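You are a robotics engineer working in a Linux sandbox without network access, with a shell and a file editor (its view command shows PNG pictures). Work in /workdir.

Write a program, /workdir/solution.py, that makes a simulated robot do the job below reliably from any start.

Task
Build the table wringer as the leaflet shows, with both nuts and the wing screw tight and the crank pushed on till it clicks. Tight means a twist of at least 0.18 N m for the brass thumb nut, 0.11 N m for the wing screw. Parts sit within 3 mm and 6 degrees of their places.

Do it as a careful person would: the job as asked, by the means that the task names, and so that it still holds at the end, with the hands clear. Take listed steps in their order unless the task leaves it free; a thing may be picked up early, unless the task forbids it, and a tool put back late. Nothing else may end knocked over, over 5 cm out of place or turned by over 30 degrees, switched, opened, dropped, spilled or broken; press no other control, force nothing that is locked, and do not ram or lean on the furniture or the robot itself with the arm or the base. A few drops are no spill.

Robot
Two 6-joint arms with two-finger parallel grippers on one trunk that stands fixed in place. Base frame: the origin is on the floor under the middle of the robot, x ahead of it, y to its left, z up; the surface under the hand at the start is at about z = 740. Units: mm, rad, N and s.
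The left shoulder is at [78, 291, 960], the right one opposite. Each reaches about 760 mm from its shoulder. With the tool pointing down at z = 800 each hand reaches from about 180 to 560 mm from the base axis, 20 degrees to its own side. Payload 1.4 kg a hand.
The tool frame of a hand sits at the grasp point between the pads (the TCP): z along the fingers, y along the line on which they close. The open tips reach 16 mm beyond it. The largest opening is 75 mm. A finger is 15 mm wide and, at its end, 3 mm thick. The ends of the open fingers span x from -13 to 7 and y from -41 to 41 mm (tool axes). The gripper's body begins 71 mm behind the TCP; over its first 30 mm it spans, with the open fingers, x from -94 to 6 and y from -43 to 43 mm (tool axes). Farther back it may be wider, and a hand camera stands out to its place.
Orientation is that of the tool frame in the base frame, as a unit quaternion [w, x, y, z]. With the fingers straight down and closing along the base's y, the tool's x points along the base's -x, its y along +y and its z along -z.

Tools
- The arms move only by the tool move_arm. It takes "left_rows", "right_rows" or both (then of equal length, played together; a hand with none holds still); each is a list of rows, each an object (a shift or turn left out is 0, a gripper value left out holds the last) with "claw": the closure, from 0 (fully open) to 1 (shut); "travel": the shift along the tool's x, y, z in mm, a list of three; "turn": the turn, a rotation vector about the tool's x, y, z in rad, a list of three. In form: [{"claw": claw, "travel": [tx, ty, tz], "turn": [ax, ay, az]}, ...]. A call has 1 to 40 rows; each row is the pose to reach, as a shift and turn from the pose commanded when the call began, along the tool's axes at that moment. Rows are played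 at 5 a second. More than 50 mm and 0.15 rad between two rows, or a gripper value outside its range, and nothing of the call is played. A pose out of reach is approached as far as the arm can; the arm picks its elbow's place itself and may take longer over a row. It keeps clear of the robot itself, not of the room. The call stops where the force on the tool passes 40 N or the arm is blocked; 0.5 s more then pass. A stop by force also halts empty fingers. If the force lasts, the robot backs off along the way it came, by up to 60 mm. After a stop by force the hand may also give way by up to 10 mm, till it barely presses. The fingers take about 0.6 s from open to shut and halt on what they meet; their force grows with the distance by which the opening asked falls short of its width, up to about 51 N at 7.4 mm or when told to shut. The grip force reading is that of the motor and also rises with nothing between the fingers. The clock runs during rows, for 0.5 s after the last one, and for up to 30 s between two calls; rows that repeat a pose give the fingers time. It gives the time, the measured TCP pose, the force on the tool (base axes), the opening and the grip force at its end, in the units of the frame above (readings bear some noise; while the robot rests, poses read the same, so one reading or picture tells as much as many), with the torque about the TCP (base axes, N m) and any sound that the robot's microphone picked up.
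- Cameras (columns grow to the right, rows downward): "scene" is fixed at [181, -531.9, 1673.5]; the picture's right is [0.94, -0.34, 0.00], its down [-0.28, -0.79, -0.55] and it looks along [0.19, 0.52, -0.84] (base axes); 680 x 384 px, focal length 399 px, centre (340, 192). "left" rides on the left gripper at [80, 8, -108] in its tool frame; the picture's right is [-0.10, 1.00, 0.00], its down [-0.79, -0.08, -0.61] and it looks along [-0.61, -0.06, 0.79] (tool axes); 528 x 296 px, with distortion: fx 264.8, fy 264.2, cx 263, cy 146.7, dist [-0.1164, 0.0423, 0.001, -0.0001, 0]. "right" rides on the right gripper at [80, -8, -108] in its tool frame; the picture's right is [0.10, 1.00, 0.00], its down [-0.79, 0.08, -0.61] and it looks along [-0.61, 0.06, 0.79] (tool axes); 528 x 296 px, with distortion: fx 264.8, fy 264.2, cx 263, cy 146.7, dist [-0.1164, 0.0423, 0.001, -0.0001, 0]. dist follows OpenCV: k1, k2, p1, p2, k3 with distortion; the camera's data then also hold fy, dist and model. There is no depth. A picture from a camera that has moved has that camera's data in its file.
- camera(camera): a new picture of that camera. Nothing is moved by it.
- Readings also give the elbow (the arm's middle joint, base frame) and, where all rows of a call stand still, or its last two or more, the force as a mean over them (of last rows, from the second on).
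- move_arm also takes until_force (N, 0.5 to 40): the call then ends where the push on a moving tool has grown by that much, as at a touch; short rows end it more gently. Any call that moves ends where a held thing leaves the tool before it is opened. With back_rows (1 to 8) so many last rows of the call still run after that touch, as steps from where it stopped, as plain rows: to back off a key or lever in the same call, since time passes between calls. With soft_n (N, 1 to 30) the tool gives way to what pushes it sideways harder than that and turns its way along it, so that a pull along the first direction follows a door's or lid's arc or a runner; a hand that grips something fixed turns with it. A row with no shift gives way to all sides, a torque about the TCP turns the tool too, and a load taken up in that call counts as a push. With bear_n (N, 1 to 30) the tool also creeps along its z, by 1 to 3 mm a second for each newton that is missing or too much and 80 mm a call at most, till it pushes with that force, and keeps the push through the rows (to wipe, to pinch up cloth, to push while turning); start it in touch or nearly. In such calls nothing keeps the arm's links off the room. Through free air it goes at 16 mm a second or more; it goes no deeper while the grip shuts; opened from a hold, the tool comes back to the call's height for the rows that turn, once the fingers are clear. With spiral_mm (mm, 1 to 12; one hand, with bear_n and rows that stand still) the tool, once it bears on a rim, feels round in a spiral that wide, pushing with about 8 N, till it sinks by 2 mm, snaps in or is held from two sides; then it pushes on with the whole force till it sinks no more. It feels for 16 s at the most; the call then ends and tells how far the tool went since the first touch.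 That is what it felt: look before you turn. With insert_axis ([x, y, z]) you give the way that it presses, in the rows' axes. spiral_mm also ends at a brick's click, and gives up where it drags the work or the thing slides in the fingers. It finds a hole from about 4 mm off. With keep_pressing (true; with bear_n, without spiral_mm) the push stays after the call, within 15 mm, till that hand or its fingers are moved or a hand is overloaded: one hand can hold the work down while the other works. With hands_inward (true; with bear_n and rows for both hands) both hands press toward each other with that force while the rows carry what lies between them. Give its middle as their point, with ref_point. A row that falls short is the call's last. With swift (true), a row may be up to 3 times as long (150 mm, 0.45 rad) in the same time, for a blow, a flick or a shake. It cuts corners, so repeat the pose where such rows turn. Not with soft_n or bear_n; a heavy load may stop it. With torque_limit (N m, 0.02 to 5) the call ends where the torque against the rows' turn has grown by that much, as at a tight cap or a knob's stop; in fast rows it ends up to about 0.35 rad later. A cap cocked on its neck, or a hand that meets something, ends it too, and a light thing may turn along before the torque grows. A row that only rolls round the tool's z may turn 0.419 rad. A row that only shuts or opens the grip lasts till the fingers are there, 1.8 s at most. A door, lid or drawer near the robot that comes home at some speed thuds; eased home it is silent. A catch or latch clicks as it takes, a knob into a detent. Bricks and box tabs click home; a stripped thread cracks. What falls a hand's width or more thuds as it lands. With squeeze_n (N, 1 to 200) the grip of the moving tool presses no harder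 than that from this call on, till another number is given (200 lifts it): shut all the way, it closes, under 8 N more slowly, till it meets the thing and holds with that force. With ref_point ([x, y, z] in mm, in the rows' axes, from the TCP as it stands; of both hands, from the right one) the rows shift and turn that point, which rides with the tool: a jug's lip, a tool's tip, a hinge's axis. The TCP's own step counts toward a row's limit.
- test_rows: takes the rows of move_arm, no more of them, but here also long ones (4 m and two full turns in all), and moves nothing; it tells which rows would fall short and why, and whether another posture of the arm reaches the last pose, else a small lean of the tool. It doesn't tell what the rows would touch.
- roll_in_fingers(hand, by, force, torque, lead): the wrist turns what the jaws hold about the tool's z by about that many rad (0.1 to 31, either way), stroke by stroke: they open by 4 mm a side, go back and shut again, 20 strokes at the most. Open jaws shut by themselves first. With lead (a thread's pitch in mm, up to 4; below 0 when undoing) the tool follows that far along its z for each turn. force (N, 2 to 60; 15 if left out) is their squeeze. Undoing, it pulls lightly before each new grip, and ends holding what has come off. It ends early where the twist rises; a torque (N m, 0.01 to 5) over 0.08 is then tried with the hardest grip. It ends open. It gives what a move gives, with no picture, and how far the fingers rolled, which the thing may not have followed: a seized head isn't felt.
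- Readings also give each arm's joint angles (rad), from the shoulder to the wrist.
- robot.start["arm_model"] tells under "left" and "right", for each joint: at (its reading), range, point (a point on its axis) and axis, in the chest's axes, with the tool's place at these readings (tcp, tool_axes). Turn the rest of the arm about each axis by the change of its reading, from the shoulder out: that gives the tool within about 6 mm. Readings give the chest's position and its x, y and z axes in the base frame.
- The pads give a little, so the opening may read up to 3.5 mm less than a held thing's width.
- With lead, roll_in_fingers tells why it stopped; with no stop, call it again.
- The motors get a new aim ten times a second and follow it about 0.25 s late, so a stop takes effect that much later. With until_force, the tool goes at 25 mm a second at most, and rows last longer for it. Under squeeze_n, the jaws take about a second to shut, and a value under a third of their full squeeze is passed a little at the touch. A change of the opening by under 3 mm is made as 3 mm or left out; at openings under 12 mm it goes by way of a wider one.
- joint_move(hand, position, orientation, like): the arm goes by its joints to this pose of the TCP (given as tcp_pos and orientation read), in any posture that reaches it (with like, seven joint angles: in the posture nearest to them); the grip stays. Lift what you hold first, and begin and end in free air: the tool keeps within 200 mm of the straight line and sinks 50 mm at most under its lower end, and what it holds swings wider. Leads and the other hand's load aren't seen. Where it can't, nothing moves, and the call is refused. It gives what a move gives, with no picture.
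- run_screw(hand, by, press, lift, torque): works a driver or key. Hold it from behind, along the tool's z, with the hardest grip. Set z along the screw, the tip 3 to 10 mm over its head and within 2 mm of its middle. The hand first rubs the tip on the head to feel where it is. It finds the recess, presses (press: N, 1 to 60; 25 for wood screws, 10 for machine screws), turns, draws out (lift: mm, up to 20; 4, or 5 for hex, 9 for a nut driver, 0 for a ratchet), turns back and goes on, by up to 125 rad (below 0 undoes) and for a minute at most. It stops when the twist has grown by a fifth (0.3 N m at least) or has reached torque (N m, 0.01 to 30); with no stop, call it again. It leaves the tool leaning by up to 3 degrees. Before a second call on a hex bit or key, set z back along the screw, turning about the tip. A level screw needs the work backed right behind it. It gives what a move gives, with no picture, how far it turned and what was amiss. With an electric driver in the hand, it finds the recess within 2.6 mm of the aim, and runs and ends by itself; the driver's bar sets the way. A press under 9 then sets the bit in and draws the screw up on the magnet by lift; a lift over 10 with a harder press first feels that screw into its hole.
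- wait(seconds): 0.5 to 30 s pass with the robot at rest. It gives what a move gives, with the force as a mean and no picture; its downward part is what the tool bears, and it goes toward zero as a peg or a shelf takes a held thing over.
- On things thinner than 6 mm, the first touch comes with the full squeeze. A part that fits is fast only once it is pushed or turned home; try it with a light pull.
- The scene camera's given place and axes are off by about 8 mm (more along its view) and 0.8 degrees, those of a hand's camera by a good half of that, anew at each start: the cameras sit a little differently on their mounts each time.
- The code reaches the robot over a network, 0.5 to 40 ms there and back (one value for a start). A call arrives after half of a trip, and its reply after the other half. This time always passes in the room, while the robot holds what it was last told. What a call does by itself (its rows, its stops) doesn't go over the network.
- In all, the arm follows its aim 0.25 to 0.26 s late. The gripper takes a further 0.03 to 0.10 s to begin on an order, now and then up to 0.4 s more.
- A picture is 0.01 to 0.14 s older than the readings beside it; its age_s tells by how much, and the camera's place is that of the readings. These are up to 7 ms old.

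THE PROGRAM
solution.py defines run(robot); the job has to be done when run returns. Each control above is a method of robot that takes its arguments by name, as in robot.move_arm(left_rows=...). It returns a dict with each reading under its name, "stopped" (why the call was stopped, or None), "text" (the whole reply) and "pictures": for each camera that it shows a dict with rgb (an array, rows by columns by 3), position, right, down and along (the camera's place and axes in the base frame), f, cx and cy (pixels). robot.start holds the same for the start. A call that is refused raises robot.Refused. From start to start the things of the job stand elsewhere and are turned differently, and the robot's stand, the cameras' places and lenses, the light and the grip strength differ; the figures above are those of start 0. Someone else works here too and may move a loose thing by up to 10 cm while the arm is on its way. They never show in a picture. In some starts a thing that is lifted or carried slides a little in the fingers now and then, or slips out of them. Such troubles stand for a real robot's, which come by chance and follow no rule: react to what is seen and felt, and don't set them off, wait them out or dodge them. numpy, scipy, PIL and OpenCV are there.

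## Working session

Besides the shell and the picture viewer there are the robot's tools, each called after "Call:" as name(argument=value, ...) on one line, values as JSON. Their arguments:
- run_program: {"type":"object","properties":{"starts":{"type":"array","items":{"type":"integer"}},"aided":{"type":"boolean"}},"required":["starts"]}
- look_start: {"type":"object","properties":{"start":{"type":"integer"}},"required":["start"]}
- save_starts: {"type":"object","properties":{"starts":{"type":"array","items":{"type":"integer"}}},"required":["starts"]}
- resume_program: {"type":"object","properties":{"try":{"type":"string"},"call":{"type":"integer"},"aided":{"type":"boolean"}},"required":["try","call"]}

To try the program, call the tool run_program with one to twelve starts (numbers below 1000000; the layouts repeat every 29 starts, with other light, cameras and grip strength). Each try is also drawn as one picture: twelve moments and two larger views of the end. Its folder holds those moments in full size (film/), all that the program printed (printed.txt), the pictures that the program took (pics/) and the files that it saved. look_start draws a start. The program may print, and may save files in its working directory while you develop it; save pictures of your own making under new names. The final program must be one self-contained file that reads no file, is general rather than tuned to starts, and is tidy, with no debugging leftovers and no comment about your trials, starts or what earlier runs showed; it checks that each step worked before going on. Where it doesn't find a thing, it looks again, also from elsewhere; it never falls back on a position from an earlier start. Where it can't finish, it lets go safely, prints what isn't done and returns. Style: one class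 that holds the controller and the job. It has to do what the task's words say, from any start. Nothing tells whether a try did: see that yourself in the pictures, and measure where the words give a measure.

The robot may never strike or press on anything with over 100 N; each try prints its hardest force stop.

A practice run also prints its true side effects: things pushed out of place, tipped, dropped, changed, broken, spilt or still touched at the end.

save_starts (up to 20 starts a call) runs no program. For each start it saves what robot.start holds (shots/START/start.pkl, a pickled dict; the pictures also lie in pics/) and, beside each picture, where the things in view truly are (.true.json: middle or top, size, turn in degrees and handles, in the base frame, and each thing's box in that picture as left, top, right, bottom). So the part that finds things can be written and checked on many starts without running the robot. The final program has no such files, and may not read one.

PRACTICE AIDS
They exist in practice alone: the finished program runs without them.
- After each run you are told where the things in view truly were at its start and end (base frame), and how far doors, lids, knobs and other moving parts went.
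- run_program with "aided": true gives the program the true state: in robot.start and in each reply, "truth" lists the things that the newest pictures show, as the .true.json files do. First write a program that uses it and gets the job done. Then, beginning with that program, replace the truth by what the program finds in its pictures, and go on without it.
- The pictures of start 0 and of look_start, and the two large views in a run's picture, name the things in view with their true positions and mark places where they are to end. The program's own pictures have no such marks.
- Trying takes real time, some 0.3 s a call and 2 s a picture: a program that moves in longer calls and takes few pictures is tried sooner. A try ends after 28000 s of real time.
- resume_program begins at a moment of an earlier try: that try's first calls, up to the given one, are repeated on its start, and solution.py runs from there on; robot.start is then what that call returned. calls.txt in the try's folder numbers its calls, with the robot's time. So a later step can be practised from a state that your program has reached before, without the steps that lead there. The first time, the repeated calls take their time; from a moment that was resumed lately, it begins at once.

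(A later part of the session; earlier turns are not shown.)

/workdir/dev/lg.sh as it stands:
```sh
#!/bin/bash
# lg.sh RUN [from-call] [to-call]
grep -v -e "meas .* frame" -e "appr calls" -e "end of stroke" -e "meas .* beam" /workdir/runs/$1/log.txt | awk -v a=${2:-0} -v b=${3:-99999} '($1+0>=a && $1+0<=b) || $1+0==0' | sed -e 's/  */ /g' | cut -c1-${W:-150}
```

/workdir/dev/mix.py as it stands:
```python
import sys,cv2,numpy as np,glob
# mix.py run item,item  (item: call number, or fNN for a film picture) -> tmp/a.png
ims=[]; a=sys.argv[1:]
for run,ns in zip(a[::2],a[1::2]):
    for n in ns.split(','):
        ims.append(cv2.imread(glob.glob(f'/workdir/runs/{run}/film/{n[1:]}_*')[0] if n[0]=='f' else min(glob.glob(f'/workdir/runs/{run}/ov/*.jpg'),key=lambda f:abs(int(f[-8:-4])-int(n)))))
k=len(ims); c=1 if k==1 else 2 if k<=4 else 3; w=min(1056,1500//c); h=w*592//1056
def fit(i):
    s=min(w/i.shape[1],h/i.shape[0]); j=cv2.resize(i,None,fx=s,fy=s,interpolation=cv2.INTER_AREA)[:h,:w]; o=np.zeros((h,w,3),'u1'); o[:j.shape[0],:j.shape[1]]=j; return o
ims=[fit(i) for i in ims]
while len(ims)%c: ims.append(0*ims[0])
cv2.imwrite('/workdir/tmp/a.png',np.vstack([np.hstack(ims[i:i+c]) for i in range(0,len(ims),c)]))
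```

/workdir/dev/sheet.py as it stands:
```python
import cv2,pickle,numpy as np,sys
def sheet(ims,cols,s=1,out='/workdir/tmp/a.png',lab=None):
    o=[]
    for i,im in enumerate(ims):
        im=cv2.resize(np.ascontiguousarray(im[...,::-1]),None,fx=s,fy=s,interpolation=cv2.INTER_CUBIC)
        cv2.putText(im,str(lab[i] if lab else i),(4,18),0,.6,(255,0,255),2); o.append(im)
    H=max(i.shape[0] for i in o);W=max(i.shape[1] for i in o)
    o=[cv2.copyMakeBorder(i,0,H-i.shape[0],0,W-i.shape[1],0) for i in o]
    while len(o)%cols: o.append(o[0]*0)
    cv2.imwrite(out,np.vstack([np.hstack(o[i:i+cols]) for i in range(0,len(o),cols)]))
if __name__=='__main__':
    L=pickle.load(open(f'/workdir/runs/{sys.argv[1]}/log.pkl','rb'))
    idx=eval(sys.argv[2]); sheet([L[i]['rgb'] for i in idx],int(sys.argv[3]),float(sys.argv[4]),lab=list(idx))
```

```bash
cd /workdir; cat dev/l.sh; cat mk.sh; cat dev/s10.py; cat dev/hooks.py | head -150; ls runs/045_start264 | head -60
```

```text
#!/bin/bash
W=${W:-170} /workdir/dev/lg.sh "$@" | grep -v -E "Traceback|File|\^|~|^ |^$|During handling|<run_path>|   mv| mv "
#!/bin/bash
# mk.sh script.py [checkpoints]
cd /workdir; cat src/[a-y]*.py > solution.py; echo >> solution.py; cat dev/hooks.py >> solution.py
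S=$1; shift; echo -n "CK=[" >> solution.py; for c in "$@"; do echo -n "'$(ls /workdir/runs/$c*)'," >> solution.py; done; echo "]" >> solution.py
cat $S >> solution.py; python3 -m py_compile solution.py && grep -n "^CK=" solution.py
def script(s): s.job()
# development hooks, appended to the concatenated source
import pickle as _pk, time as _t, os as _os, traceback as _tb, glob as _glob
np.set_printoptions(suppress=True,precision=1,linewidth=200)
class _Count:
    def __init__(s,r,n): s._r=r; s.n=n; s.Refused=r.Refused; s.start=r.start; s.truth=None
    def __getattr__(s,k):
        f=getattr(s._r,k)
        def g(**a):
            s.n+=1; r=f(**a); s.truth=r.get('truth') or s.truth; return r
        return g
class _P(_pk.Pickler):
    def persistent_id(s,o):
        if isinstance(o,Record):
            for k,m in SHAPES.items():
                if o is m: return k
            for i,st in enumerate(STEPS):
                for j,m in enumerate(st):
                    if o is m: return (i,j)
class _U(_pk.Unpickler):
    def persistent_load(s,k): return SHAPES[k] if isinstance(k,str) else STEPS[k[0]][k[1]]
def LOG(*a):
    with open('log.txt','a') as f: print(*a,file=f)
def dd(T): v=untwist(T); return f'{v[:3]} {v[3:]/DEG}'
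class Dev(Wringer):
    def __init__(s,robot,ck=None):
        s.npic=0; s.last=None
        if ck:
            s.__dict__.update(_U(open(ck,'rb')).load()); s.robot=_Count(robot,s.n); s.npic=0; s.__dict__.setdefault('clicked',False); s.__dict__.setdefault('bearable',POOR); s.__dict__.setdefault('mishaps',{h:[] for h in HANDS})
            for t in s.things: t.__dict__.setdefault('sits',bool(t.seat)); t.__dict__.setdefault('unsure',False); t.__dict__.setdefault('snags',0)
            s.__dict__.setdefault('jolted',set()); s.__dict__.setdefault('shaken',False); s.__dict__.setdefault('knocks',[]); s.__dict__.setdefault('station',s.frame.pose); [t.__dict__.setdefault(k,False) for t in s.things for k in ('askew','begun')]
        else: super().__init__(_Count(robot,0))
        s.t0=_t.process_time()
    def log(s,*a): LOG(f"{s.robot.n} {s.reply['time']:.0f}s",*a)
    def ck(s,name):
        s.n=s.robot.n; d={k:v for k,v in s.__dict__.items() if k not in('robot','last')}; d['reply']={k:v for k,v in s.reply.items() if k not in('pictures',)}
        _P(open(f'ck{s.n:04d}_{name}.pkl','wb')).dump(d); s.log('CK',name,f'cpu {_t.process_time()-s.t0:.0f} rss {__import__("resource").getrusage(0).ru_maxrss//1024}')
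    def call(s,c,**a):
        r=super().call(c,**a); t=r['text'].split('head pan')[0]
        if r['stopped'] or c!='move_arm' or 'reach' in t or 'hear' in t or 'sound' in t.lower(): s.log('  >',c,'|',' '.join(l for l in t.split('\n') if not l.startswith(('left_','right_','chest','time:','left j','right j')))[:260])
        return r
    def flush(s):
        pic=s.last
        if pic is None: return
        s.last=None; im=cv2.resize((255*(pic.rgb/255.)**.8).astype('u1'),None,fx=2,fy=2,interpolation=cv2.INTER_CUBIC)
        for f in pic.fits:
            if f.count:
                for u,ok in zip(f.uv,f.edges.found): cv2.circle(im,tuple((((u+.5)*2-.5)*16).astype(int)),12,(0,255,255) if ok else (255,0,255),-1,cv2.LINE_AA,4)
        cv2.putText(im,f'{pic.n} {pic.hand}',(4,20),0,.6,(255,0,255),2); _os.makedirs('ov',exist_ok=True); cv2.imwrite(f'ov/{pic.n:04d}.jpg',im[...,::-1],[1,90])
        _P(open(f'ov/{pic.n:04d}.pkl','wb')).dump(dict(pic={**{k:v for k,v in vars(pic).items() if k not in('odds','fits','rgb')},'rgb':pic.rgb.astype('u1')},state=pic.state))
    def snap(s): 
        import copy
        return dict(things=[copy.copy(t) for t in s.things],errors=copy.deepcopy(s.errors),cov=s.cov.astype('f4'),mount=s.mount,seen_at=dict(s.seen_at),truth=s.robot.truth)
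    def look(s,h):
        s.flush(); p=super().look(h); p.fits=[]; p.n=s.robot.n; p.state=s.snap(); s.last=p; return p
    def note(s,pic,f):
        if f.count: f.uv=project(pic,apply(f.T,f.edges.points)); pic.fits.append(f)
    def measure(s,pic,th,*a,**k):
        T0=inv(s.eye(pic))@th.pose; f=super().measure(pic,th,*a,**k); s.note(pic,f)
        if s.table is not None: s.log(f'  meas {pic.n} {th.kind} share {f.share:.2f} n {f.count:.0f} sur {f.surprise:.0f} {"" if f.good else "BAD"}',dd(inv(T0)@f.T))
        return f
    def check_load(s,h,pic,*a,**k):
        th=s.load[h]; g=th.gripped; f=super().check_load(h,pic,*a,**k); s.note(pic,f); s.log(f'  load {pic.n} {th.kind} share {f.share:.2f} n {f.count:.0f} w {s.width(h)}',dd(th.held@inv(g))); return f
    def plan(s,th,goal,*a,**k):
        t=_t.process_time(); L=super().plan(th,goal,*a,**k); g=GRIPS[th.kind]
        for l in L:
            k=norm((g.poses-l.grip).reshape(-1,16)).argmin(); s.log(f'PLAN {th.kind} {l.hand} cost {l.cost:.1f} tilt {g.tilts[k]} lean {g.leans[k]} at',apply(l.grip,[0,0,9]),l.start.pose[:3,3],'->',l.end.poses[l.last][:3,3],f'cpu {_t.process_time()-t:.1f}')
        return L
    def approach(s,h,T,*a,**k):
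        n=s.robot.n; r=super().approach(h,T,*a,**k); s.log(f'  appr calls {s.robot.n-n} miss',(s.tool(h)-T)[:3,3],'F',s.reply[h+'_force']); return r
    def route(s,h,g,*a,**k):
        t=_t.process_time(); r=super().route(h,g,*a,**k); t=_t.process_time()-t
        if t>1 or r is None: s.log(f'  route cpu {t:.1f} rows',None if r is None else len(r))
        return r
    def go(s,h,g,*a,**k):
        super().go(h,g,*a,**k); m=(s.reading(h)-s.order[h])[:3,3]
        if norm(m[:2])>7 or abs(m[2])>10: s.log('  ARRIVAL',h,m)
    def tug(s,th,ch):
        b=min(ch,key=lambda c:c.cost+min(s.cost_there(th,c.way),8))
        h,T=b.hand,b.tool; p=th.pose[:3,3].copy(); s.log('TUG',th.kind,h,b.sort.manner,p,'way',b.way,'z',(100*T[:3,2]).round(),'y',(100*T[:3,1]).round(),'reach',round(float(s.reach(h,T)),3),'tip',apply(inv(th.pose)@T,[1,0,16])); s.verb=1
        try: super().tug(th,[b])
        finally: s.verb=0
        s.log('  tugged to',th.pose[:3,3],round(yaw_of(th.pose)/DEG))
    def swing(s,e,a,h,g,w):
        want=s.frame.pose@swinging(e,a,1.); s.log('SWING',e,round(a/DEG),h,w,dd(g)); super().swing(e,a,h,g,w); s.log('  frame',s.frame.pose[:2,3],round(yaw_of(s.frame.pose)/DEG),'miss',dd(inv(want)@s.frame.pose)); s.ck('swing')
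    def walks(s,*b):
        W=super().walks(*b); s.log('walks',len(W),*[(round(float(w.cost),1),[(int(e),round(a/DEG)) for e,a in w.swings],[t.kind for t in w.in_way],w.pose[:2,3].round(),round(yaw_of(w.pose)/DEG)) for w in W[:1]]); return W
    def move(s,h,*a,**k):
        r=super().move(h,*a,**k)
        if getattr(s,'verb',0): s.log('    mv',dd(inv(s.order[h])@s.reading(h)),'dz',round((s.reading(h)-s.order[h])[2,3],1),'F',s.reply[h+'_force'],s.reply[h+'_torque'],s.width(h))
        return r
    def gauge(s,pic,th,hs):
        global seek
        o=seek; F=[]
        def sk(*a,**k): F.append(o(*a,**k)); return F[-1]
        seek=sk; h=super().gauge(pic,th,hs); seek=o
        f=max(F,key=lambda f:f.share*(f.count>=12)); s.note(pic,f)
        s.log(f'  GAUGE {pic.n} {th.kind}',*h,' '.join(f'{f.share:.2f}/{f.count:.0f}' for f in F[:5]),untwist(inv(s.frame.pose@th.seat.pose)@s.eye(pic)@f.T)[3:]/DEG); return h
    def advance(s,leg,*a,**k):
        r=super().advance(leg,*a,**k); s.trace=getattr(s,'trace',[])+[s.offset(leg)]; return r
    def creep(s,leg,ax,mm,*a,**k):
        s.trace=[s.offset(leg)]; r=super().creep(leg,ax,mm,*a,**k); s.log(f'  creep to {mm:.1f}',r,' '.join('%.1f,%.1f,%.1f'%tuple(o) for o in s.trace[:1]+s.trace[1:][-5:]),'F',s.reply[leg.hand+'_force']); return r
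    def feel(s,leg,*a,**k): o=s.offset(leg); r=super().feel(leg,*a,**k); s.log('  FEEL',r,o,s.offset(leg),s.reply[leg.hand+'_force']); return r
    def recover(s):
        if any(s.load.values()) or any(t.lost for t in s.things): s.log('RECOVER')
        super().recover()
    def set_fingers(s,h,o,**k):
        if k.get('squeeze_n')==200: s.log('    end of stroke tq',s.reply[h+'_torque'][2],'F',s.reply[h+'_force'],s.width(h))
        super().set_fingers(h,o,**k)
        if o==0 and not k: s.log('  shut',s.width(h),s.reply[h+'_force'])
    def install(s,sp):
        s.log('INSTALL',sp.kind,sp.pose[:3,3])
        try: super().install(sp)
        except Setback as e: s.log('SETBACK',e); raise
        s.ck(sp.kind.replace(' ','')); s.done=getattr(s,'done',0)+1
    def job(s,upto=99):
        if s.frame is None: s.learn_cameras(); s.survey(); s.ck('survey')
        if not any(t.seat for t in s.things): s.persist(s.place_frame); s.ck('placed')
        L=[sp for st in STEPS for sp in st]; n=sum(bool(t.seat) for t in s.things)
        for sp in L[n-getattr(s,'redo',0):upto]: s.persist(s.install,sp)
        if upto>50:
            for sp in STEPS[-3][:1]+STEPS[-2]: s.persist(s.review,sp)
        s.log('DONE'); s.withdraw(); print('BUILT')
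    def next_walk(s):
        t=_t.process_time()
        try: return super().next_walk()
        finally: s.log(f'next_walk cpu {_t.process_time()-t:.0f}')
    def dump(s):
        for t in s.things: s.log('   ',t.kind,apply(t.pose,t.model.middle),round(yaw_of(t.pose)/DEG),'lost' if t.lost else '')
def run(robot):
    ck=None
    if robot.start['time']>0: ck=min(CK,key=lambda f:abs(_U(open(f,'rb')).load()['reply']['time']-robot.start['time']))
    assert ck or robot.start['time']==0
    s=Dev(robot,ck)
    try: script(s)
    except Exception: LOG(_tb.format_exc()); print('CRASH',_tb.format_exc().strip().split(chr(10))[-1]); s.ck('crash')
    s.flush()
calls.txt
ck0044_survey.pkl
ck0090_swing.pkl
ck0103_swing.pkl
ck0115_swing.pkl
ck0128_placed.pkl
ck0128_swing.pkl
ck0174_pan.pkl
ck0222_bearing.pkl
ck0263_bearing.pkl
ck0314_woodenroller.pkl
ck0353_toproller.pkl
ck0394_block.pkl
ck0787_block.pkl
ck1456_crash.pkl
film
film.png
log.txt
ov
pics
printed.txt
solution.py
```

```bash
cd /workdir; cat src/e_parts.py; sed -n 1,131p src/g_filter.py
```

```text
# ---------------------------------------------------------------------------------------------
# The wringer. Its x runs along the rollers to the crank, its front is at -y. The origin of each
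# part is in the middle of its underside; that of a roller, crank or screw is on its axis.

SIGNS = (1, -1)
STUDS = ((100.0, -16.5), (-100.0, 16.5))
PIN_X, PIN_Y = 60.0, 57.6


def frame_shape():
    pieces = [box(-124.6, 115, -69.3, 69.3, 3, 13.6, "green"),
              prism([(-24, 13.6), (24, 13.6), (14, 99.6), (-14, 99.6)], "x", -123, -119.4, "red")]
    for stud in STUDS:
        pieces += [rod(stud, "z", 175.5, 215.8, 3.7, "steel"),
                   rod(stud, "z", 215.8, 219.5, 3.7, "steel", 2.2)]
    for s in SIGNS:
        pieces.append(prism([(-49.3, 13.6), (49.3, 13.6), (26.6, 58), (-26.6, 58)], "x",
                            s * 92.5, s * 107.5, "green"))
        for t in SIGNS:
            pin, tip = (s * PIN_X, t * PIN_Y), 93.3 if t > 0 else 112.3
            post = [(6.9, 58), (26.6, 58), (26.6, 175.5), (10.8, 175.5), (6.9, 169.8)]
            pieces += [prism([(t * y, z) for y, z in post], "x", s * 92.5, s * 107.5, "green"),
                       rod(pin, "z", 13.6, 87.9, 5.6, "green"), rod(pin, "z", 87.9, tip, 4, "steel"),
                       rod(pin, "z", tip, tip + 5.4, 4, "steel", 2.8)]
    return solid(pieces, 4)


def slider_shape(x, y, core, prongs, stuff):
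    """A bearing or pressure block: a core between two flanges, each with two prongs."""
    pieces = [box(-8.95, 8.95, -5.55, 5.55, *core, stuff)]
    for s in SIGNS:
        pieces.append(box(s * 8.95, s * x, -y, y, *core, stuff))
        pieces += [box(s * 8.95, s * x, t * 7.25, t * y, *prongs, stuff) for t in SIGNS]
    return solid(pieces, 1.5)


def pan_shape():
    floor = [(s * x, t * y) for s, t, order in ((1, 1, 1), (-1, 1, -1), (-1, -1, 1), (1, -1, -1))
             for x, y in ((88.8, 45), (84, 49.9))[::order]]
    pieces = [prism(floor, "z", 0, 2, "white")]
    for s in SIGNS:
        for low, high, stuff in ((0, 19.9, "wall"), (19.9, 20, "rim")):
            pieces += [box(-84, 84, s * 47.2, s * 49.9, low, high, stuff),
                       box(s * 86.1, s * 88.8, -45, 45, low, high, stuff)]
    return solid(pieces, 4)


def roller_shape(long_end, stuff):
    return solid([rod((0, 0), "x", -85.4, 85.4, 22, stuff), rod((0, 0), "x", -115.6, -85.4, 6, "steel"),
                  rod((0, 0), "x", 85.4, long_end, 6, "steel")])


def spring_shape():
    bow = ((0, 20.6), (20, 19.2), (45, 13.6), (80, 8.3), (117.8, 8.3))
    pieces = [box(s * 115.3, s * 117.8, -6, 6, 0, 5.8, "blue") for s in SIGNS]
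    pieces += [prism([(s * a, b), (s * c, d), (s * c, d - 2.5), (s * a, b - 2.5)], "y", -6, 6, "blue")
               for s in SIGNS for (a, b), (c, d) in zip(bow, bow[1:])]
    return solid(pieces)


def screw_shape():
    wing = [box(-23.9, 23.9, -2.3, 2.3, 44.13, 59.57, "black"),
            box(-23.9, 23.9, -5.57, 5.57, 47.4, 56.3, "black")]
    wing += [rod((s * 2.3, z), "x", -22.9, 22.9, 3.3, "black") for s in SIGNS for z in (47.4, 56.3)]
    return solid(wing + [rod((0, 0), "z", 40.3, 57.5, 7.8, "black"), rod((0, 0), "z", 2, 40.3, 3.85, "steel"),
                         rod((0, 0), "z", 0, 2, 2.3, "steel", 3.85)], 1.5, rocking=5 * DEG)


def crank_shape():
    return solid([rod((0, 0), "x", 0, 21.4, 11.7, "red"), rod((0, 0), "x", -0.02, 0.01, 6.9, "hole"),
                  box(12.1, 18.7, 9, 65.4, -7.4, 7.4, "red"),
                  rod((60, 0), "x", 18.7, 25.7, 5, "beech", 12), rod((60, 0), "x", 25.7, 66, 12, "beech"),
                  rod((60, 0), "x", 66, 69, 12, "beech", 10.5)], 2)


SHAPES = {
    "frame": frame_shape(),
    "pan": pan_shape(),
    "bearing": slider_shape(12.6, 14, (0, 15.8), (15.8, 21.3), "brass"),
    "wooden roller": roller_shape(137, "beech"),
    "top roller": roller_shape(115.6, "white"),
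    "block": slider_shape(12.4, 13.6, (7.3, 25.9), (0, 7.3), "black"),
    "spring": spring_shape(),
    "beam": solid([box(-114, 114, -27, 27, 0, 16, "red"), rod((0, 0), "z", 16, 20.1, 10.4, "brass"),
                   hole((0, 0), 20.1, 4.45)] + [hole(stud, 16, 4.45) for stud in STUDS]),
    "collar": solid([rod((0, 0), "z", 0, 12, 9.5, "steel"), hole((0, 0), 12, 4.3)], 1.5),
    "nut": solid([rod((0, 0), "z", 5.2, 17, 13.35, "brass"), hole((0, 0), 17, 4.15)], 1.5),
    "screw": screw_shape(),
    "board": solid([box(-80, 80, -25, 25, 0, 12, "wood")]
                   + [hole((s * PIN_X, 0), 12, 4.7) for s in SIGNS]),
    "guide": solid([rod((0, 0), "z", 0, 22, 10.1, "yellow"), hole((0, 0), 22, 4.4)], 1.5),
    "crank": crank_shape(),
    "holder": solid([box(-21.7, 21.7, -21.7, 21.7, 0, 37.5, "wood"), hole((0, 0), 37.5, 4.85)], 2),
    "cradle": solid([box(-82, 82, -72, 72, 0, 8, "wood")]
                    + [box(-75, 75, s * y - 3, s * y + 3, 8, 15, "wood")
                       for s in SIGNS for y in (21, 61)], 4),
    "leaflet": solid([prism([(0, 5), (150, 265), (152, 264), (2, 4)], "y", -211, 211, "paper")], 8),
}
# The front of the robot's own beam, which may hide things from a hand's camera.
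SHELF = solid([box(100, 157, y, y + 80, 800, 843, "black") for y in range(-400, 400, 80)], 40)
# How a thing lies on the table, where it does not stand on its origin; on what else it may lie.
LYING = {"wooden roller": shift(0, 0, 22), "top roller": shift(0, 0, 22), "crank": shift(0, 0, 11.9),
         "screw": shift(0, 40, 7.8) @ spin("x", 90 * DEG)}
FLIPPED_CRANK = LYING["crank"] @ spin("x", np.pi)
SUPPORTS = {"wooden roller": ("cradle", 8), "top roller": ("cradle", 8), "board": ("holder", 37.5)}
# Into how many like sectors a turn about the vertical divides; 0 for round things.
FOLDS = {"frame": 1, "wooden roller": 1, "screw": 1, "crank": 1, "leaflet": 1, "holder": 4,
         "collar": 0, "nut": 0, "guide": 0}


@lru_cache(None)
def skin(kind, step=9):
    """Points spread evenly over a thing."""
    model = SHAPES[kind]
    step = min(model.radius / 3, step)
    points = np.stack(grid(*(np.linspace(a, b, int((b - a) / step) + 2)
                             for a, b in zip(model.low, model.high))), 1)
    return points[abs(distance(model, points) + step / 6) < step / 2]


class Wringer:
    """The controller of both arms, and the job."""

    def __init__(self, robot):
        self.robot, self.reply = robot, robot.start
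        count = len(ARM_SPREAD)
        self.cov = np.diag(np.tile(ARM_SPREAD ** 2, 2))
        self.arm_slot = {"left": slice(0, count), "right": slice(count, 2 * count)}
        self.errors = {hand: ARM_USUAL.copy() for hand in HANDS}
        self.seen_at = {hand: np.zeros(6) for hand in HANDS}
        self.order = {hand: self.reading(hand) for hand in HANDS}
        self.opening = dict.fromkeys(HANDS, OPEN)
        self.load, self.mishaps = dict.fromkeys(HANDS), {hand: [] for hand in HANDS}
        self.mount, self.given, self.lens = {}, {}, {}
        self.things, self.frame, self.table, self.clicked = [], None, None, False
        self.bearable, self.station = POOR, None
        self.jolted, self.knocks, self.shaken = set(), [], False
        self.random = np.random.default_rng(0)

    # -- what is known: the errors of the arms and the places of the things --------------------

    def add_thing(self, kind, pose, spread=(8.0, 0.1)):
        thing = thing_at(kind, pose)
        thing.slot = len(self.cov)
        self.cov = np.pad(self.cov, (0, 3))
        self.things.append(thing)
        self.doubt(thing, *spread)
        return thing

    def doubt(self, thing, mm, rad):
        """Keeps the thing's pose as a guess that is only this good."""
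        slot = slice(thing.slot, thing.slot + 3)
        self.cov[slot] = self.cov[:, slot] = 0
        self.cov[slot, slot] = np.diag([mm ** 2, mm ** 2, rad ** 2])

    def follows(self, things):
        """How the filter's state changes when these things shift and turn with the frame."""
        G = np.zeros((len(self.cov), 3))
        for thing in things:
            x, y = (thing.pose - self.frame.pose)[:2, 3]
            G[thing.slot:thing.slot + 3] = (1, 0, -y), (0, 1, x), (0, 0, 1)
        return G

    def loosen(self, thing, mm, rad):
        """Allows for a thing having moved a little; the frame takes its parts along."""
        if thing is self.frame:
            G = self.follows([t for t in self.things if t.seat or t is thing])
        else:
            G = np.eye(len(self.cov))[:, thing.slot:thing.slot + 3]
        self.cov += G * np.square((mm, mm, rad)) @ G.T

    def attach(self, thing, spot, pose):
        """From now on a part's place is known as well as the frame's, but for its play."""
        thing.seat, thing.pose = spot, pose
        self.doubt(thing, 0, 0)
        A = np.eye(len(self.cov))
        A[:, self.frame.slot:self.frame.slot + 3] += self.follows([thing])
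        self.cov = A @ self.cov @ A.T
        self.loosen(thing, 0.8, 0.8 / thing.model.radius)

    def forget_local(self, hand, q):
        """The local part of an arm's error holds only near the posture where it was seen."""
        keep = np.exp(-norm(q - self.seen_at[hand]) / 0.5)
        self.seen_at[hand] = q
        rows = np.arange(len(self.cov))[self.arm_slot[hand]][LOCAL]
        self.errors[hand][LOCAL] *= keep
        self.cov[rows] *= keep
        self.cov[:, rows] *= keep
        self.cov[rows, rows] += (1 - keep ** 2) * ARM_SPREAD[LOCAL] ** 2

    def shake(self, hand, rad):
        """Allows for the play in an arm's joints having shifted."""
        rows = np.arange(len(self.cov))[self.arm_slot[hand]][LOCAL]
        self.cov[rows, rows] += (rad * np.array([0.4, 0.4, 0.4, 1, 1, 1])) ** 2

    def eye(self, pic):
        return true_tool(pic.hand, pic.q, self.errors[pic.hand]) @ self.mount[pic.hand]

    def expect(self, pic, thing):
        """The thing's pose in the camera's axes, and its derivative by the filter's state."""
        self.forget_local(pic.hand, pic.q)
        nudges = 1e-3 * ARM_SPREAD
        errors = self.errors[pic.hand] + np.r_[[0 * nudges], np.diag(nudges)]
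        T = inv(true_tool(pic.hand, pic.q, errors) @ self.mount[pic.hand]) @ thing.pose
        H = np.zeros((6, len(self.cov)))
        H[:, self.arm_slot[pic.hand]] = untwist(inv(T[0]) @ T[1:]).T / nudges
        H[:3, thing.slot:thing.slot + 2] = thing.pose[:2, :3].T
        H[3:, thing.slot + 2] = thing.pose[2, :3]
        return T[0], H

    def occluders(self, pic, thing):
        back = inv(self.eye(pic))
        others = [(o.model, back @ o.pose) for o in self.things
                  if o is not thing and not o.hand and not o.lost]
        load = self.load[pic.hand]
        if inv(back)[0, 3] < SHELF.high[0]:
            others.append((SHELF, back))
        if load and load is not thing:
            others.append((load.model, inv(self.mount[pic.hand]) @ load.held))
        return others

    def measure(self, pic, thing, start=None, least=0.55):
        """Fits a resting thing in a picture; a good fit goes into the filter."""
        expected, H = self.expect(pic, thing)
        sight = inv(expected)[:3, 3] - thing.model.middle
        floor = np.diag([0.12 ** 2] * 3 + [(0.08 * DEG) ** 2] * 3) + thing.model.slack
        floor[:3, :3] += np.outer(sight, sight) * 0.003 ** 2
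        spread = H @ self.cov @ H.T + floor
        blur = np.sqrt(np.trace(spread[:3, :3]) + np.trace(spread[3:, 3:]) * thing.model.radius ** 2 / 3)
        reach = np.clip(1.5 * blur * pic.focal[0] / norm(sight), 3, 10 if start is None else 6)
        reaches = [r for r in (reach, 0.55 * reach) if r > 2.5] + [2.5]
        fit = fit_edges(pic, thing.model, expected, spread, self.occluders(pic, thing), start, reaches)
        miss = untwist(inv(expected) @ fit.T)
        fit.surprise = miss @ np.linalg.solve(spread, miss)
        fit.good = fit.share >= least and fit.count >= 12 and fit.surprise < 60
        if fit.good:
            damp = np.linalg.inv(2 * np.eye(6) + fit.info @ floor)
            info, pull = damp @ fit.info, damp @ (fit.info + np.linalg.inv(spread)) @ miss
            gain = self.cov @ H.T @ np.linalg.inv(np.eye(6) + info @ (spread - floor))
            self.cov -= gain @ info @ H @ self.cov
            self.cov = (self.cov + self.cov.T) / 2
            self.correct(gain @ pull)
        return fit

    def correct(self, change):
        for hand in HANDS:
            self.errors[hand] += change[self.arm_slot[hand]]
        for thing in self.things:
            dx, dy, turn = change[thing.slot:thing.slot + 3]
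            thing.pose = shift(dx, dy, 0) @ about(thing.pose[:3, 3], spin("z", turn)) @ thing.pose
```

```bash
cd /workdir; W=200 dev/l.sh 045_start264 314 560 | cut -c1-200
```

```text
314 546s GAUGE 314 wooden roller [-2.4 0.3 -1.3] True 1.00/76 [24. 0.3 0.2]
314 546s CK woodenroller cpu 130 rss 428
314 546s INSTALL top roller [ 0. 0. 124.]
314 546s PLAN top roller left cost 5.2 tilt 0 lean 0 at [0. 0. 3.] [623.8 404.7 770. ] -> [381.8 125.9 864. ] cpu 0.6
316 556s ARRIVAL left [-3.4 -6.2 -1.7]
317 556s meas 317 top roller share 0.73 n 65 sur 1 [ 1.2 2. -0.6] [ 0.1 -0. 0.2]
321 561s shut 43.5 [-4.7, 0.0, -0.5]
323 563s load 323 top roller share 0.95 n 19 w 43.5 [-0.3 0.1 -0. ] [-0.1 0. -0.5]
323 563s route cpu 0.7 rows None
324 570s ARRIVAL left [ -7.2 12.5 -13.7]
325 570s load 325 top roller share 0.74 n 19 w 43.5 [-0.2 0.1 -0. ] [-0.1 0. -0.5]
330 576s load 330 top roller share 0.89 n 19 w 43.5 [-0.2 0.1 -0. ] [-0.1 -0. -0.4]
337 582s creep to 52.0 True 0.3,2.1,70.3 -0.1,-0.6,61.7 0.9,-0.1,59.0 1.0,0.6,56.1 0.5,0.5,53.8 0.1,0.5,52.3 F [-0.5, 1.1, -1.4]
341 587s creep to -18.0 False 7.4,0.6,39.1 7.9,0.8,39.6 8.2,1.0,40.0 F [9.2, 3.3, -2.5]
344 591s creep to -18.0 False -5.5,0.2,40.0 -6.4,0.4,40.0 -6.9,0.4,41.9 F [-10.8, -1.4, -5.0]
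350 598s creep to -1.0 True 0.8,0.6,5.7 0.2,0.7,3.4 0.2,0.7,0.9 -0.4,0.9,-0.0 F [-10.1, 3.3, 3.8]
353 601s GAUGE 353 top roller [-1.8 0.9 -0.4] True 0.95/83 [31. 0.3 0.1]
353 601s CK toproller cpu 133 rss 428
353 601s INSTALL block [100. 0. 123.5]
353 601s PLAN block right cost 3.9 tilt -30 lean 0 at [ 0. 0. 21.] [ 393.6 -152. 740. ] -> [308. 58.7 881.5] cpu 0.1
357 610s meas 357 block share 0.93 n 68 sur 1 [-1.3 -0.4 -0.1] [ 0. 0.1 -0.5]
360 615s shut 24.4 [2.9, -0.7, 1.7]
362 617s load 362 block share 0.97 n 60 w 24.4 [1. 0.1 0.2] [0.4 2. 0.1]
362 617s route cpu 0.5 rows None
364 621s load 364 block share 0.89 n 58 w 24.4 [ 1.3 -0.1 0.4] [0.2 1.3 0. ]
368 625s load 368 block share 0.91 n 60 w 24.4 [ 1.3 -0.1 0.3] [0.1 2.5 0.1]
375 631s creep to 46.5 False -1.1,0.1,65.3 0.8,-0.0,56.0 0.1,-0.4,54.6 0.2,-0.4,52.8 0.2,-3.5,52.6 0.3,-5.4,52.1 F [6.9, 3.2, 5.6]
377 642s > move_arm | the right tool went since the first touch: [0.4, -0.5, -5.1] stopped in row 1 (right hand): it sank and bears again, or is held from two sides; the commanded pose is now the meas
377 642s FEEL False [ 0.3 -5.4 52.1] [ 0.2 -8.6 47.2] [0.4, -1.7, 2.4]
381 645s load 381 block share 0.87 n 58 w 24.4 [1.4 0.1 0.3] [ 0.3 0.4 -0. ]
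388 652s creep to 46.5 False 1.8,-1.6,63.1 -0.6,0.5,56.8 -0.7,-0.9,55.0 0.6,-0.4,52.7 0.6,-1.1,52.6 0.6,-1.9,52.6 F [6.8, 1.5, 8.2]
390 661s > move_arm | the right tool went since the first touch: [0.0, 0.3, -23.5] stopped in row 1 (right hand): it sank and bears again, or is held from two sides; the commanded pose is now the meas
390 661s FEEL True [ 0.6 -1.9 52.6] [ 0.5 -4.1 -0.3] [9.0, 1.5, 3.2]
390 661s creep to 38.5 True 0.5,-4.1,-0.3 F [9.0, 1.5, 3.2]
390 661s creep to 18.0 True 0.5,-4.1,-0.3 F [9.0, 1.5, 3.2]
394 665s GAUGE 394 block [-0.9 -0.9 -3.8] True 0.88/53 [-1.5 -1.3 0.3]
394 665s CK block cpu 135 rss 428
394 665s INSTALL block [-100. 0. 123.5]
394 665s PLAN block left cost 4.1 tilt 20 lean 0 at [ 0. 0. 21.] [ 281.4 -118.9 740. ] -> [456.1 193. 881.5] cpu 0.1
398 680s meas 398 block share 0.81 n 137 sur 0 [-1.3 -0.1 0.3] [ 0. 0. -0.2]
401 685s shut 24.4 [-4.5, 7.4, 1.7]
403 687s load 403 block share 0.88 n 108 w 24.4 [-2.6 0. -0.8] [ 0.3 -0.4 -0.2]
403 687s route cpu 0.7 rows None
404 692s ARRIVAL left [ 6.5 -5.5 -2.2]
405 692s load 405 block share 0.98 n 105 w 24.4 [-2.9 0. -0.8] [ 0.2 0.5 -0.1]
411 698s load 411 block share 0.92 n 105 w 24.4 [-2.8 0.1 -1. ] [ 0.2 0.6 -0. ]
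419 706s creep to 46.5 True 1.1,-0.3,63.0 0.4,-0.4,53.7 -0.1,-0.4,52.6 0.0,-0.7,49.5 0.3,0.2,47.8 0.5,1.0,45.7 F [-0.1, 0.7, 2.8]
422 709s creep to 38.5 True 0.5,1.0,45.7 -0.1,-0.4,43.2 0.5,-0.0,41.1 0.2,-0.2,38.8 F [-0.9, -0.1, 2.5]
426 713s creep to 18.0 False -0.6,-0.5,22.3 -0.9,0.1,20.0 -1.0,-0.1,19.6 -0.7,-0.4,19.2 F [2.4, -0.5, 13.4]
429 716s GAUGE 429 block [ 0.8 1. 19.8] True 0.53/65 0.65/86 0.94/94 [-1.3 -3.4 0.3]
433 724s GAUGE 433 block [-1.7 -0.6 20.1] True 0.64/45 0.62/68 0.92/58 [-2.4 2.3 -0. ]
433 724s SETBACK the block does not sit in its place
433 724s INSTALL block [-100. 0. 123.5]
433 724s PLAN block left cost 4.1 tilt 20 lean 0 at [ 0. 0. 21.] [456.8 193.8 883.6] -> [456.1 193.1 881.5] cpu 0.0
438 734s meas 438 block share 0.83 n 91 sur 1 [0.5 1.4 0.1] [ 0. -0. 1.8]
441 739s shut 24.6 [1.5, 0.6, 2.9]
443 741s load 443 block share 0.96 n 112 w 24.6 [-0.4 0.1 -0.4] [-0.3 1.2 0.7]
445 742s load 445 block share 0.96 n 113 w 24.6 [-0.4 0.1 -0.4] [-0.3 1.2 0.7]
451 749s load 451 block share 0.95 n 113 w 24.6 [-0.4 0.1 -0.5] [-0.3 1.4 0.6]
457 754s creep to 46.5 True -0.2,-0.5,60.6 -0.6,0.7,56.9 0.0,0.4,54.1 0.1,-0.8,50.5 0.2,-0.5,48.0 0.4,-0.4,45.8 F [3.3, -1.0, 1.8]
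461 758s creep to 38.5 True 0.4,-0.4,45.8 0.6,-0.5,43.8 0.6,0.3,42.3 0.5,0.5,40.4 0.7,-0.2,37.7 F [1.1, -0.6, 2.0]
466 763s creep to 18.0 False 0.1,0.6,23.1 -0.4,0.1,21.3 -0.6,-0.1,20.0 -0.3,-0.1,19.2 -0.5,-0.2,19.1 F [-3.2, 0.3, 11.9]
469 766s GAUGE 469 block [ 0.8 1.8 18.8] True 0.65/67 0.57/74 0.98/82 [ 0.5 -3.1 0.4]
472 770s GAUGE 472 block [ 0.9 1.5 19.7] True 0.57/57 0.65/71 0.99/69 [-1.2 -2.6 0.5]
472 770s SETBACK the block does not sit in its place
472 770s INSTALL block [-100. 0. 123.5]
472 770s PLAN block left cost 4.1 tilt 20 lean 0 at [ 0. 0. 21.] [456.9 193.9 883.2] -> [456.1 193.2 881.5] cpu 0.0
476 774s meas 476 block share 0.82 n 96 sur 1 [ 0.5 1.4 -0. ] [ 0. -0. 2.5]
479 779s shut 24.4 [4.0, -0.8, 3.6]
481 781s load 481 block share 0.97 n 114 w 24.4 [-0.1 0. -0.4] [0.1 1.7 0.3]
483 782s load 483 block share 0.98 n 114 w 24.4 [-0.1 0. -0.3] [0.1 1.8 0.2]
489 789s load 489 block share 0.97 n 114 w 24.4 [-0.1 0. -0.5] [0. 1.6 0.2]
496 796s creep to 46.5 True -1.0,3.0,64.8 0.2,2.3,56.2 0.3,2.4,53.5 0.7,1.9,51.6 0.9,2.3,48.7 0.7,2.6,46.8 F [0.7, 0.2, 3.0]
499 798s creep to 38.5 True 0.7,2.6,46.8 0.5,2.4,44.5 0.3,2.5,41.8 0.1,2.6,39.3 F [0.0, 0.2, 3.9]
504 803s creep to 18.0 True 0.0,0.7,24.1 -0.2,-0.0,20.8 -1.1,0.3,19.8 -0.4,0.0,19.1 -0.1,-0.0,18.8 F [2.2, 0.1, 13.7]
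507 806s GAUGE 507 block [ 0.8 1.2 19.7] True 0.54/70 0.54/70 0.94/98 [-0.5 -3.2 0.2]
510 810s GAUGE 510 block [-0.5 0.9 21.3] True 0.58/50 0.66/62 0.69/77 0.77/80 0.54/86 [ 1.3 -0.6 -0.3]
510 810s SETBACK the block does not sit in its place
510 810s INSTALL block [-100. 0. 123.5]
510 810s PLAN block left cost 4.1 tilt 20 lean 0 at [ 0. 0. 21.] [456.9 193.9 884.8] -> [456.1 193.2 881.5] cpu 0.0
514 816s meas 514 block share 0.77 n 88 sur 1 [-0.4 -0.2 -0.4] [-0. -0. 2.7]
518 822s shut 24.4 [5.9, -2.1, 4.7]
520 825s load 520 block share 0.97 n 115 w 24.4 [-0. 0. 0.5] [-0.2 0.9 0.5]
522 826s load 522 block share 0.98 n 109 w 24.4 [-0.1 0. 0.6] [-0.2 0.9 0.4]
528 832s load 528 block share 0.91 n 108 w 24.4 [-0.1 0. 0.5] [-0.2 1. 0.3]
535 839s creep to 46.5 True -0.4,-2.7,61.5 0.0,-2.3,54.8 0.4,-2.8,52.0 -0.4,-2.4,50.8 0.2,-2.7,48.0 0.2,-2.7,46.1 F [1.3, -1.0, 2.2]
539 843s creep to 38.5 True 0.2,-2.7,46.1 -0.3,-2.4,44.8 -0.1,-2.3,42.3 -0.0,-1.6,39.5 0.1,-0.6,38.1 F [-1.0, 0.0, 2.3]
543 847s creep to 18.0 False -0.1,-0.2,22.9 -0.6,-0.4,20.5 -0.3,-0.2,19.6 -0.2,-0.2,19.1 F [3.0, -0.3, 13.0]
546 849s GAUGE 546 block [ 0.8 1. 19.8] True 0.69/67 0.62/73 0.94/96 [-0.9 -3.4 0.2]
549 856s GAUGE 549 block [ 0.6 1.3 19.6] True 0.47/54 0.68/58 0.89/82 [ 2.3 -3. 0.1]
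549 856s SETBACK the block does not sit in its place
549 856s INSTALL block [-100. 0. 123.5]
549 856s PLAN block left cost 4.1 tilt 20 lean 0 at [ 0. 0. 21.] [456.8 193.9 883.1] -> [456.1 193.3 881.5] cpu 0.0
553 862s meas 553 block share 0.73 n 82 sur 1 [-0.4 0.8 -0.1] [ 0. -0. 2.6]
556 867s shut 24.8 [-8.1, 0.9, 0.4]
558 870s load 558 block share 0.95 n 113 w 24.8 [-0. -0. 0.] [ 0.7 1.1 -0.4]
560 871s load 560 block share 0.97 n 113 w 24.8 [-0. -0. 0.1] [ 0.7 1.1 -0.5]
```

```bash
cd /workdir; W=170 dev/l.sh 045_start273 1340 1460 | cut -c1-170 | head -70; cat dev/off.py | head -40
```

```text
1341 2524s meas 1341 guide share 0.94 n 65 sur 1 [ 0.1 -0.9 -0.9] [ 0. 0.1 -0. ]
1344 2529s shut 19.2 [-13.6, 6.6, 3.3]
1346 2531s load 1346 guide share 0.97 n 58 w 19.2 [-0.6 -0. 0.3] [ 0.1 1. -0.1]
1346 2531s route cpu 0.7 rows None
1348 2535s load 1348 guide share 0.97 n 58 w 19.2 [-1. -0. 0.9] [ 0. -0.2 0. ]
1353 2542s meas 1353 guide share 0.98 n 90 sur 1 [2.7 1.4 0.1] [-0. -0. 0.]
1353 2542s PLAN guide right cost 2.1 tilt 0 lean 0 at [ 0. 0. 13.] [ 342.2 -478.7 740. ] -> [382.4 -92.6 840. ] cpu 0.3
1356 2546s meas 1356 guide share 0.99 n 77 sur 1 [0.9 1.2 0.2] [-0. -0. 0.]
1360 2552s shut 19.7 [-2.0, 0.4, 2.7]
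1362 2554s load 1362 guide share 0.84 n 65 w 19.7 [-0.4 -0. 0.5] [ 0. -0.3 -0. ]
1362 2554s route cpu 1.2 rows None
1365 2565s load 1365 guide share 0.97 n 65 w 19.7 [-0.5 0. 0.7] [ 0. -0.4 0. ]
1369 2569s load 1369 guide share 0.76 n 21 w 19.7 [-8.2 0.1 10.1] [-0. -4.2 0. ]
1372 2572s creep to 12.0 True -3.4,-8.1,20.7 -0.2,-2.1,17.2 -0.0,-2.5,14.9 -1.2,-1.9,12.6 F [-1.5, 0.1, 1.9]
1374 2574s creep to -1.0 False 0.6,-1.9,7.8 0.8,-1.6,7.3 F [-2.8, 3.5, 16.9]
1376 2594s > move_arm | the right tool went since the first touch: [5.4, -7.5, -18.2] stops so far: 1, the hardest at 50 N stopped in row 1 (right hand): it sank and bear
1376 2594s FEEL True [ 0.8 -1.6 7.3] [ 4.5 6.2 -9.4] [0.2, 0.2, 2.7]
1379 2597s GAUGE 1379 guide None False 0.00/0 0.00/0 0.00/0 [ -0. -0. -105.]
1382 2602s GAUGE 1382 guide None True 0.37/55 0.34/62 0.34/65 [ -1.5 0.7 -105. ]
1384 2606s GAUGE 1384 guide None True 0.36/54 0.43/67 0.39/69 [ -1. 0.2 -105. ]
1386 2609s GAUGE 1386 guide None True 0.49/53 0.38/70 0.36/70 [ 1.8 -0.2 -105. ]
1388 2612s GAUGE 1388 guide None True 0.40/73 0.31/75 0.37/79 [ -0.5 0.4 -105. ]
1388 2612s SETBACK the guide does not sit in its place
1388 2612s RECOVER
1432 2741s route cpu 1.5 rows 46
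1446 2788s ARRIVAL left [ 1.3 -8.1 -1.3]
1448 2788s GAUGE 1448 guide None False 0.00/0 0.00/0 0.00/0 [ -0. -0. -105.]
1452 2801s GAUGE 1452 guide None True 0.43/56 0.40/73 0.42/74 [ -1.6 -1.1 -105. ]
1454 2805s GAUGE 1454 guide None True 0.44/60 0.35/75 0.20/77 [ -1.7 -0.5 -105. ]
1456 2808s GAUGE 1456 guide None True 0.54/56 0.45/72 0.38/75 [ -2.6 -0.2 -105. ]
1458 2810s GAUGE 1458 guide None True 0.38/58 0.33/73 0.32/75 [ -1.1 0.4 -105. ]
1458 2810s RECOVER
"""offline helpers"""
import sys,pickle,glob,time,json; sys.path.insert(0,'/workdir/dev')
exec(''.join(open(f).read() for f in sorted(glob.glob('/workdir/src/[a-y]*.py'))))
from sheet import sheet
np.set_printoptions(suppress=True,precision=2,linewidth=200)
def qpose(r,h):
    w,x,y,z=r[h+'_orientation']; T=shift(r[h+'_tcp_pos']); T[:3,:3]=Rotation.from_quat([x,y,z,w]).as_matrix(); return T
def blank():
    return Wringer(Record(start={k:v for h in HANDS for k,v in ((h+'_tcp_pos',PARKED[h][:3,3]),(h+'_orientation',np.roll(Rotation.from_matrix(PARKED[h][:3,:3]).as_quat(),1)),(h+'_width',75))}))
def offline(L,fing=None):
    s=blank()
    P=[]
    for h in HANDS:
        S=[p for p in L if p['cam']==h]
        m=np.array([inv(qpose(p['read'],h))@picture(p).given for p in S]); s.given[h]=m[0]@twist(np.median(untwist(inv(m[0])@m),0))
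        s.mount[h],q=fit_mount(h,[(picture(p),p['read'][h+'_width']) for p in S[:8]])
    for p in L:
        if p['cam']=='scene': P.append(None); continue
        h=p['cam']; pic=picture(p); pic.hand=h; pic.q=inverse(h,pic.given@inv(s.given[h]))[0]; pic.hidden=hand_mask(pic,s.mount[h],p['read'][h+'_width']); pic.tag=p['tag']; pic.raw=p; P.append(pic)
    return s,P
def draw(pic,items,s=3,box=None,gam=.7,mask=False):
    im=(255*(pic.rgb/255.)**gam).astype('u1')
    if mask: im[cv2.morphologyEx(pic.hidden.astype('u1'),cv2.MORPH_GRADIENT,np.ones((2,2)))>0]=(0,255,0)
    im=cv2.resize(im,None,fx=s,fy=s,interpolation=cv2.INTER_CUBIC)
    for i,(M,T) in enumerate(items):
        E=visible_edges(pic,M,T,[o for j,o in enumerate(items) if j!=i])
        for u in E.pixels: cv2.circle(im,tuple((((u+.5)*s-.5)*16).astype(int)),int(5*s),(255,0,255) if i%2==0 else (0,255,255),-1,cv2.LINE_AA,4)
    if box is not None: im=im[int(max(box[1],0)*s):int(box[3]*s),int(max(box[0],0)*s):int(box[2]*s)]
    return im
def crop(pic,M,T,size=330,others=()):
    u=project(pic,apply(T,M.corners)); a=np.clip(u.min(0)-8,0,[510,280]); b=np.clip(u.max(0)+8,a+10,[528,296]); im=draw(pic,[(M,T),*others],4,(*a,*b)); s=size/max(im.shape[:2]); return cv2.resize(im,None,fx=s,fy=s,interpolation=cv2.INTER_AREA)
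exec(open('/workdir/dev/hooks.py').read().split('class Dev')[0].replace('precision=1','precision=2'))
def loadck(pat):
    s=Wringer.__new__(Wringer); s.__dict__.update(_U(open(glob.glob('/workdir/runs/'+pat+'*')[0],'rb')).load()); s.__dict__.setdefault('mishaps',{h:[] for h in HANDS}); s.__dict__.setdefault('jolted',set()); s.__dict__.setdefault('shaken',False); s.__dict__.setdefault('knocks',[]); s.__dict__.setdefault('station',s.frame.pose); [t.__dict__.setdefault(k,False) for t in s.things for k in ('askew','begun')]; [t.__dict__.setdefault('snags',0) for t in s.things]; return s
def loadpic(run,n):
    d=_U(open(f'/workdir/runs/{run}/ov/{n:04d}.pkl','rb')).load(); p=Record(**d['pic']); p.rgb=p.rgb.astype('f4'); p.odds=None; return p,d['state']
def allpics(run): return [loadpic(run,int(f[-8:-4]))[0] for f in sorted(glob.glob(f'/workdir/runs/{run}/ov/*.pkl'))]
```

```bash
cd /workdir; python3 dev/mix.py 045_start273 1365,1369,1379,1382 && grep -h "  load " runs/04[135]_start*/log.txt | awk '{k=$5; i=6; if($6!="share"){k=$5"_"$6;i=7}; print k,$(i+1),$(i+3)}' | python3 -c "
import sys,collections,numpy as np
D=collections.defaultdict(list)
for l in sys.stdin:
    k,s,n=l.split(); D[k].append((float(s),float(n)))
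for k,v in D.items():
    v=np.array(v); print(k,len(v),'count pct',np.percentile(v[:,1],[0,1,5,50,100]),'share pct',np.percentile(v[:,0],[0,1,5,50]))
"
```

```text
spring 198 count pct [38.   38.97 43.7  65.   76.  ] share pct [0.64   0.6897 0.857  0.99  ]
beam 135 count pct [ 98. 102. 113. 167. 184.] share pct [0.75   0.7968 0.857  0.98  ]
bearing 237 count pct [ 54.    54.36  58.    98.   127.  ] share pct [0.71   0.7436 0.808  0.91  ]
pan 152 count pct [ 98.   113.71 217.3  447.5  609.  ] share pct [0.06   0.1104 0.57   0.79  ]
wooden_roller 101 count pct [  0.   0.   0.  58. 100.] share pct [0.   0.   0.   0.84]
top_roller 72 count pct [15. 15. 18. 30. 86.] share pct [0.59   0.6113 0.6555 0.93  ]
block 253 count pct [ 54.    57.52  74.   104.   134.  ] share pct [0.6    0.6308 0.8    0.97  ]
collar 171 count pct [48.  48.7 50.  59.  65. ] share pct [0.2   0.359 0.41  0.91 ]
nut 168 count pct [62.   62.67 64.35 74.   81.  ] share pct [0.54   0.5802 0.737  0.965 ]
screw 78 count pct [ 84.    84.77  92.4  101.   161.  ] share pct [0.77   0.8239 0.8885 0.97  ]
board 212 count pct [ 42.    71.44  80.   146.   199.  ] share pct [0.29  0.641 0.82  0.96 ]
guide 136 count pct [ 0.   15.75 28.75 61.   69.  ] share pct [0.    0.334 0.555 0.97 ]
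crank 67 count pct [ 45.  45.  45.  85. 158.] share pct [0.69   0.7032 0.8    0.92  ]
```

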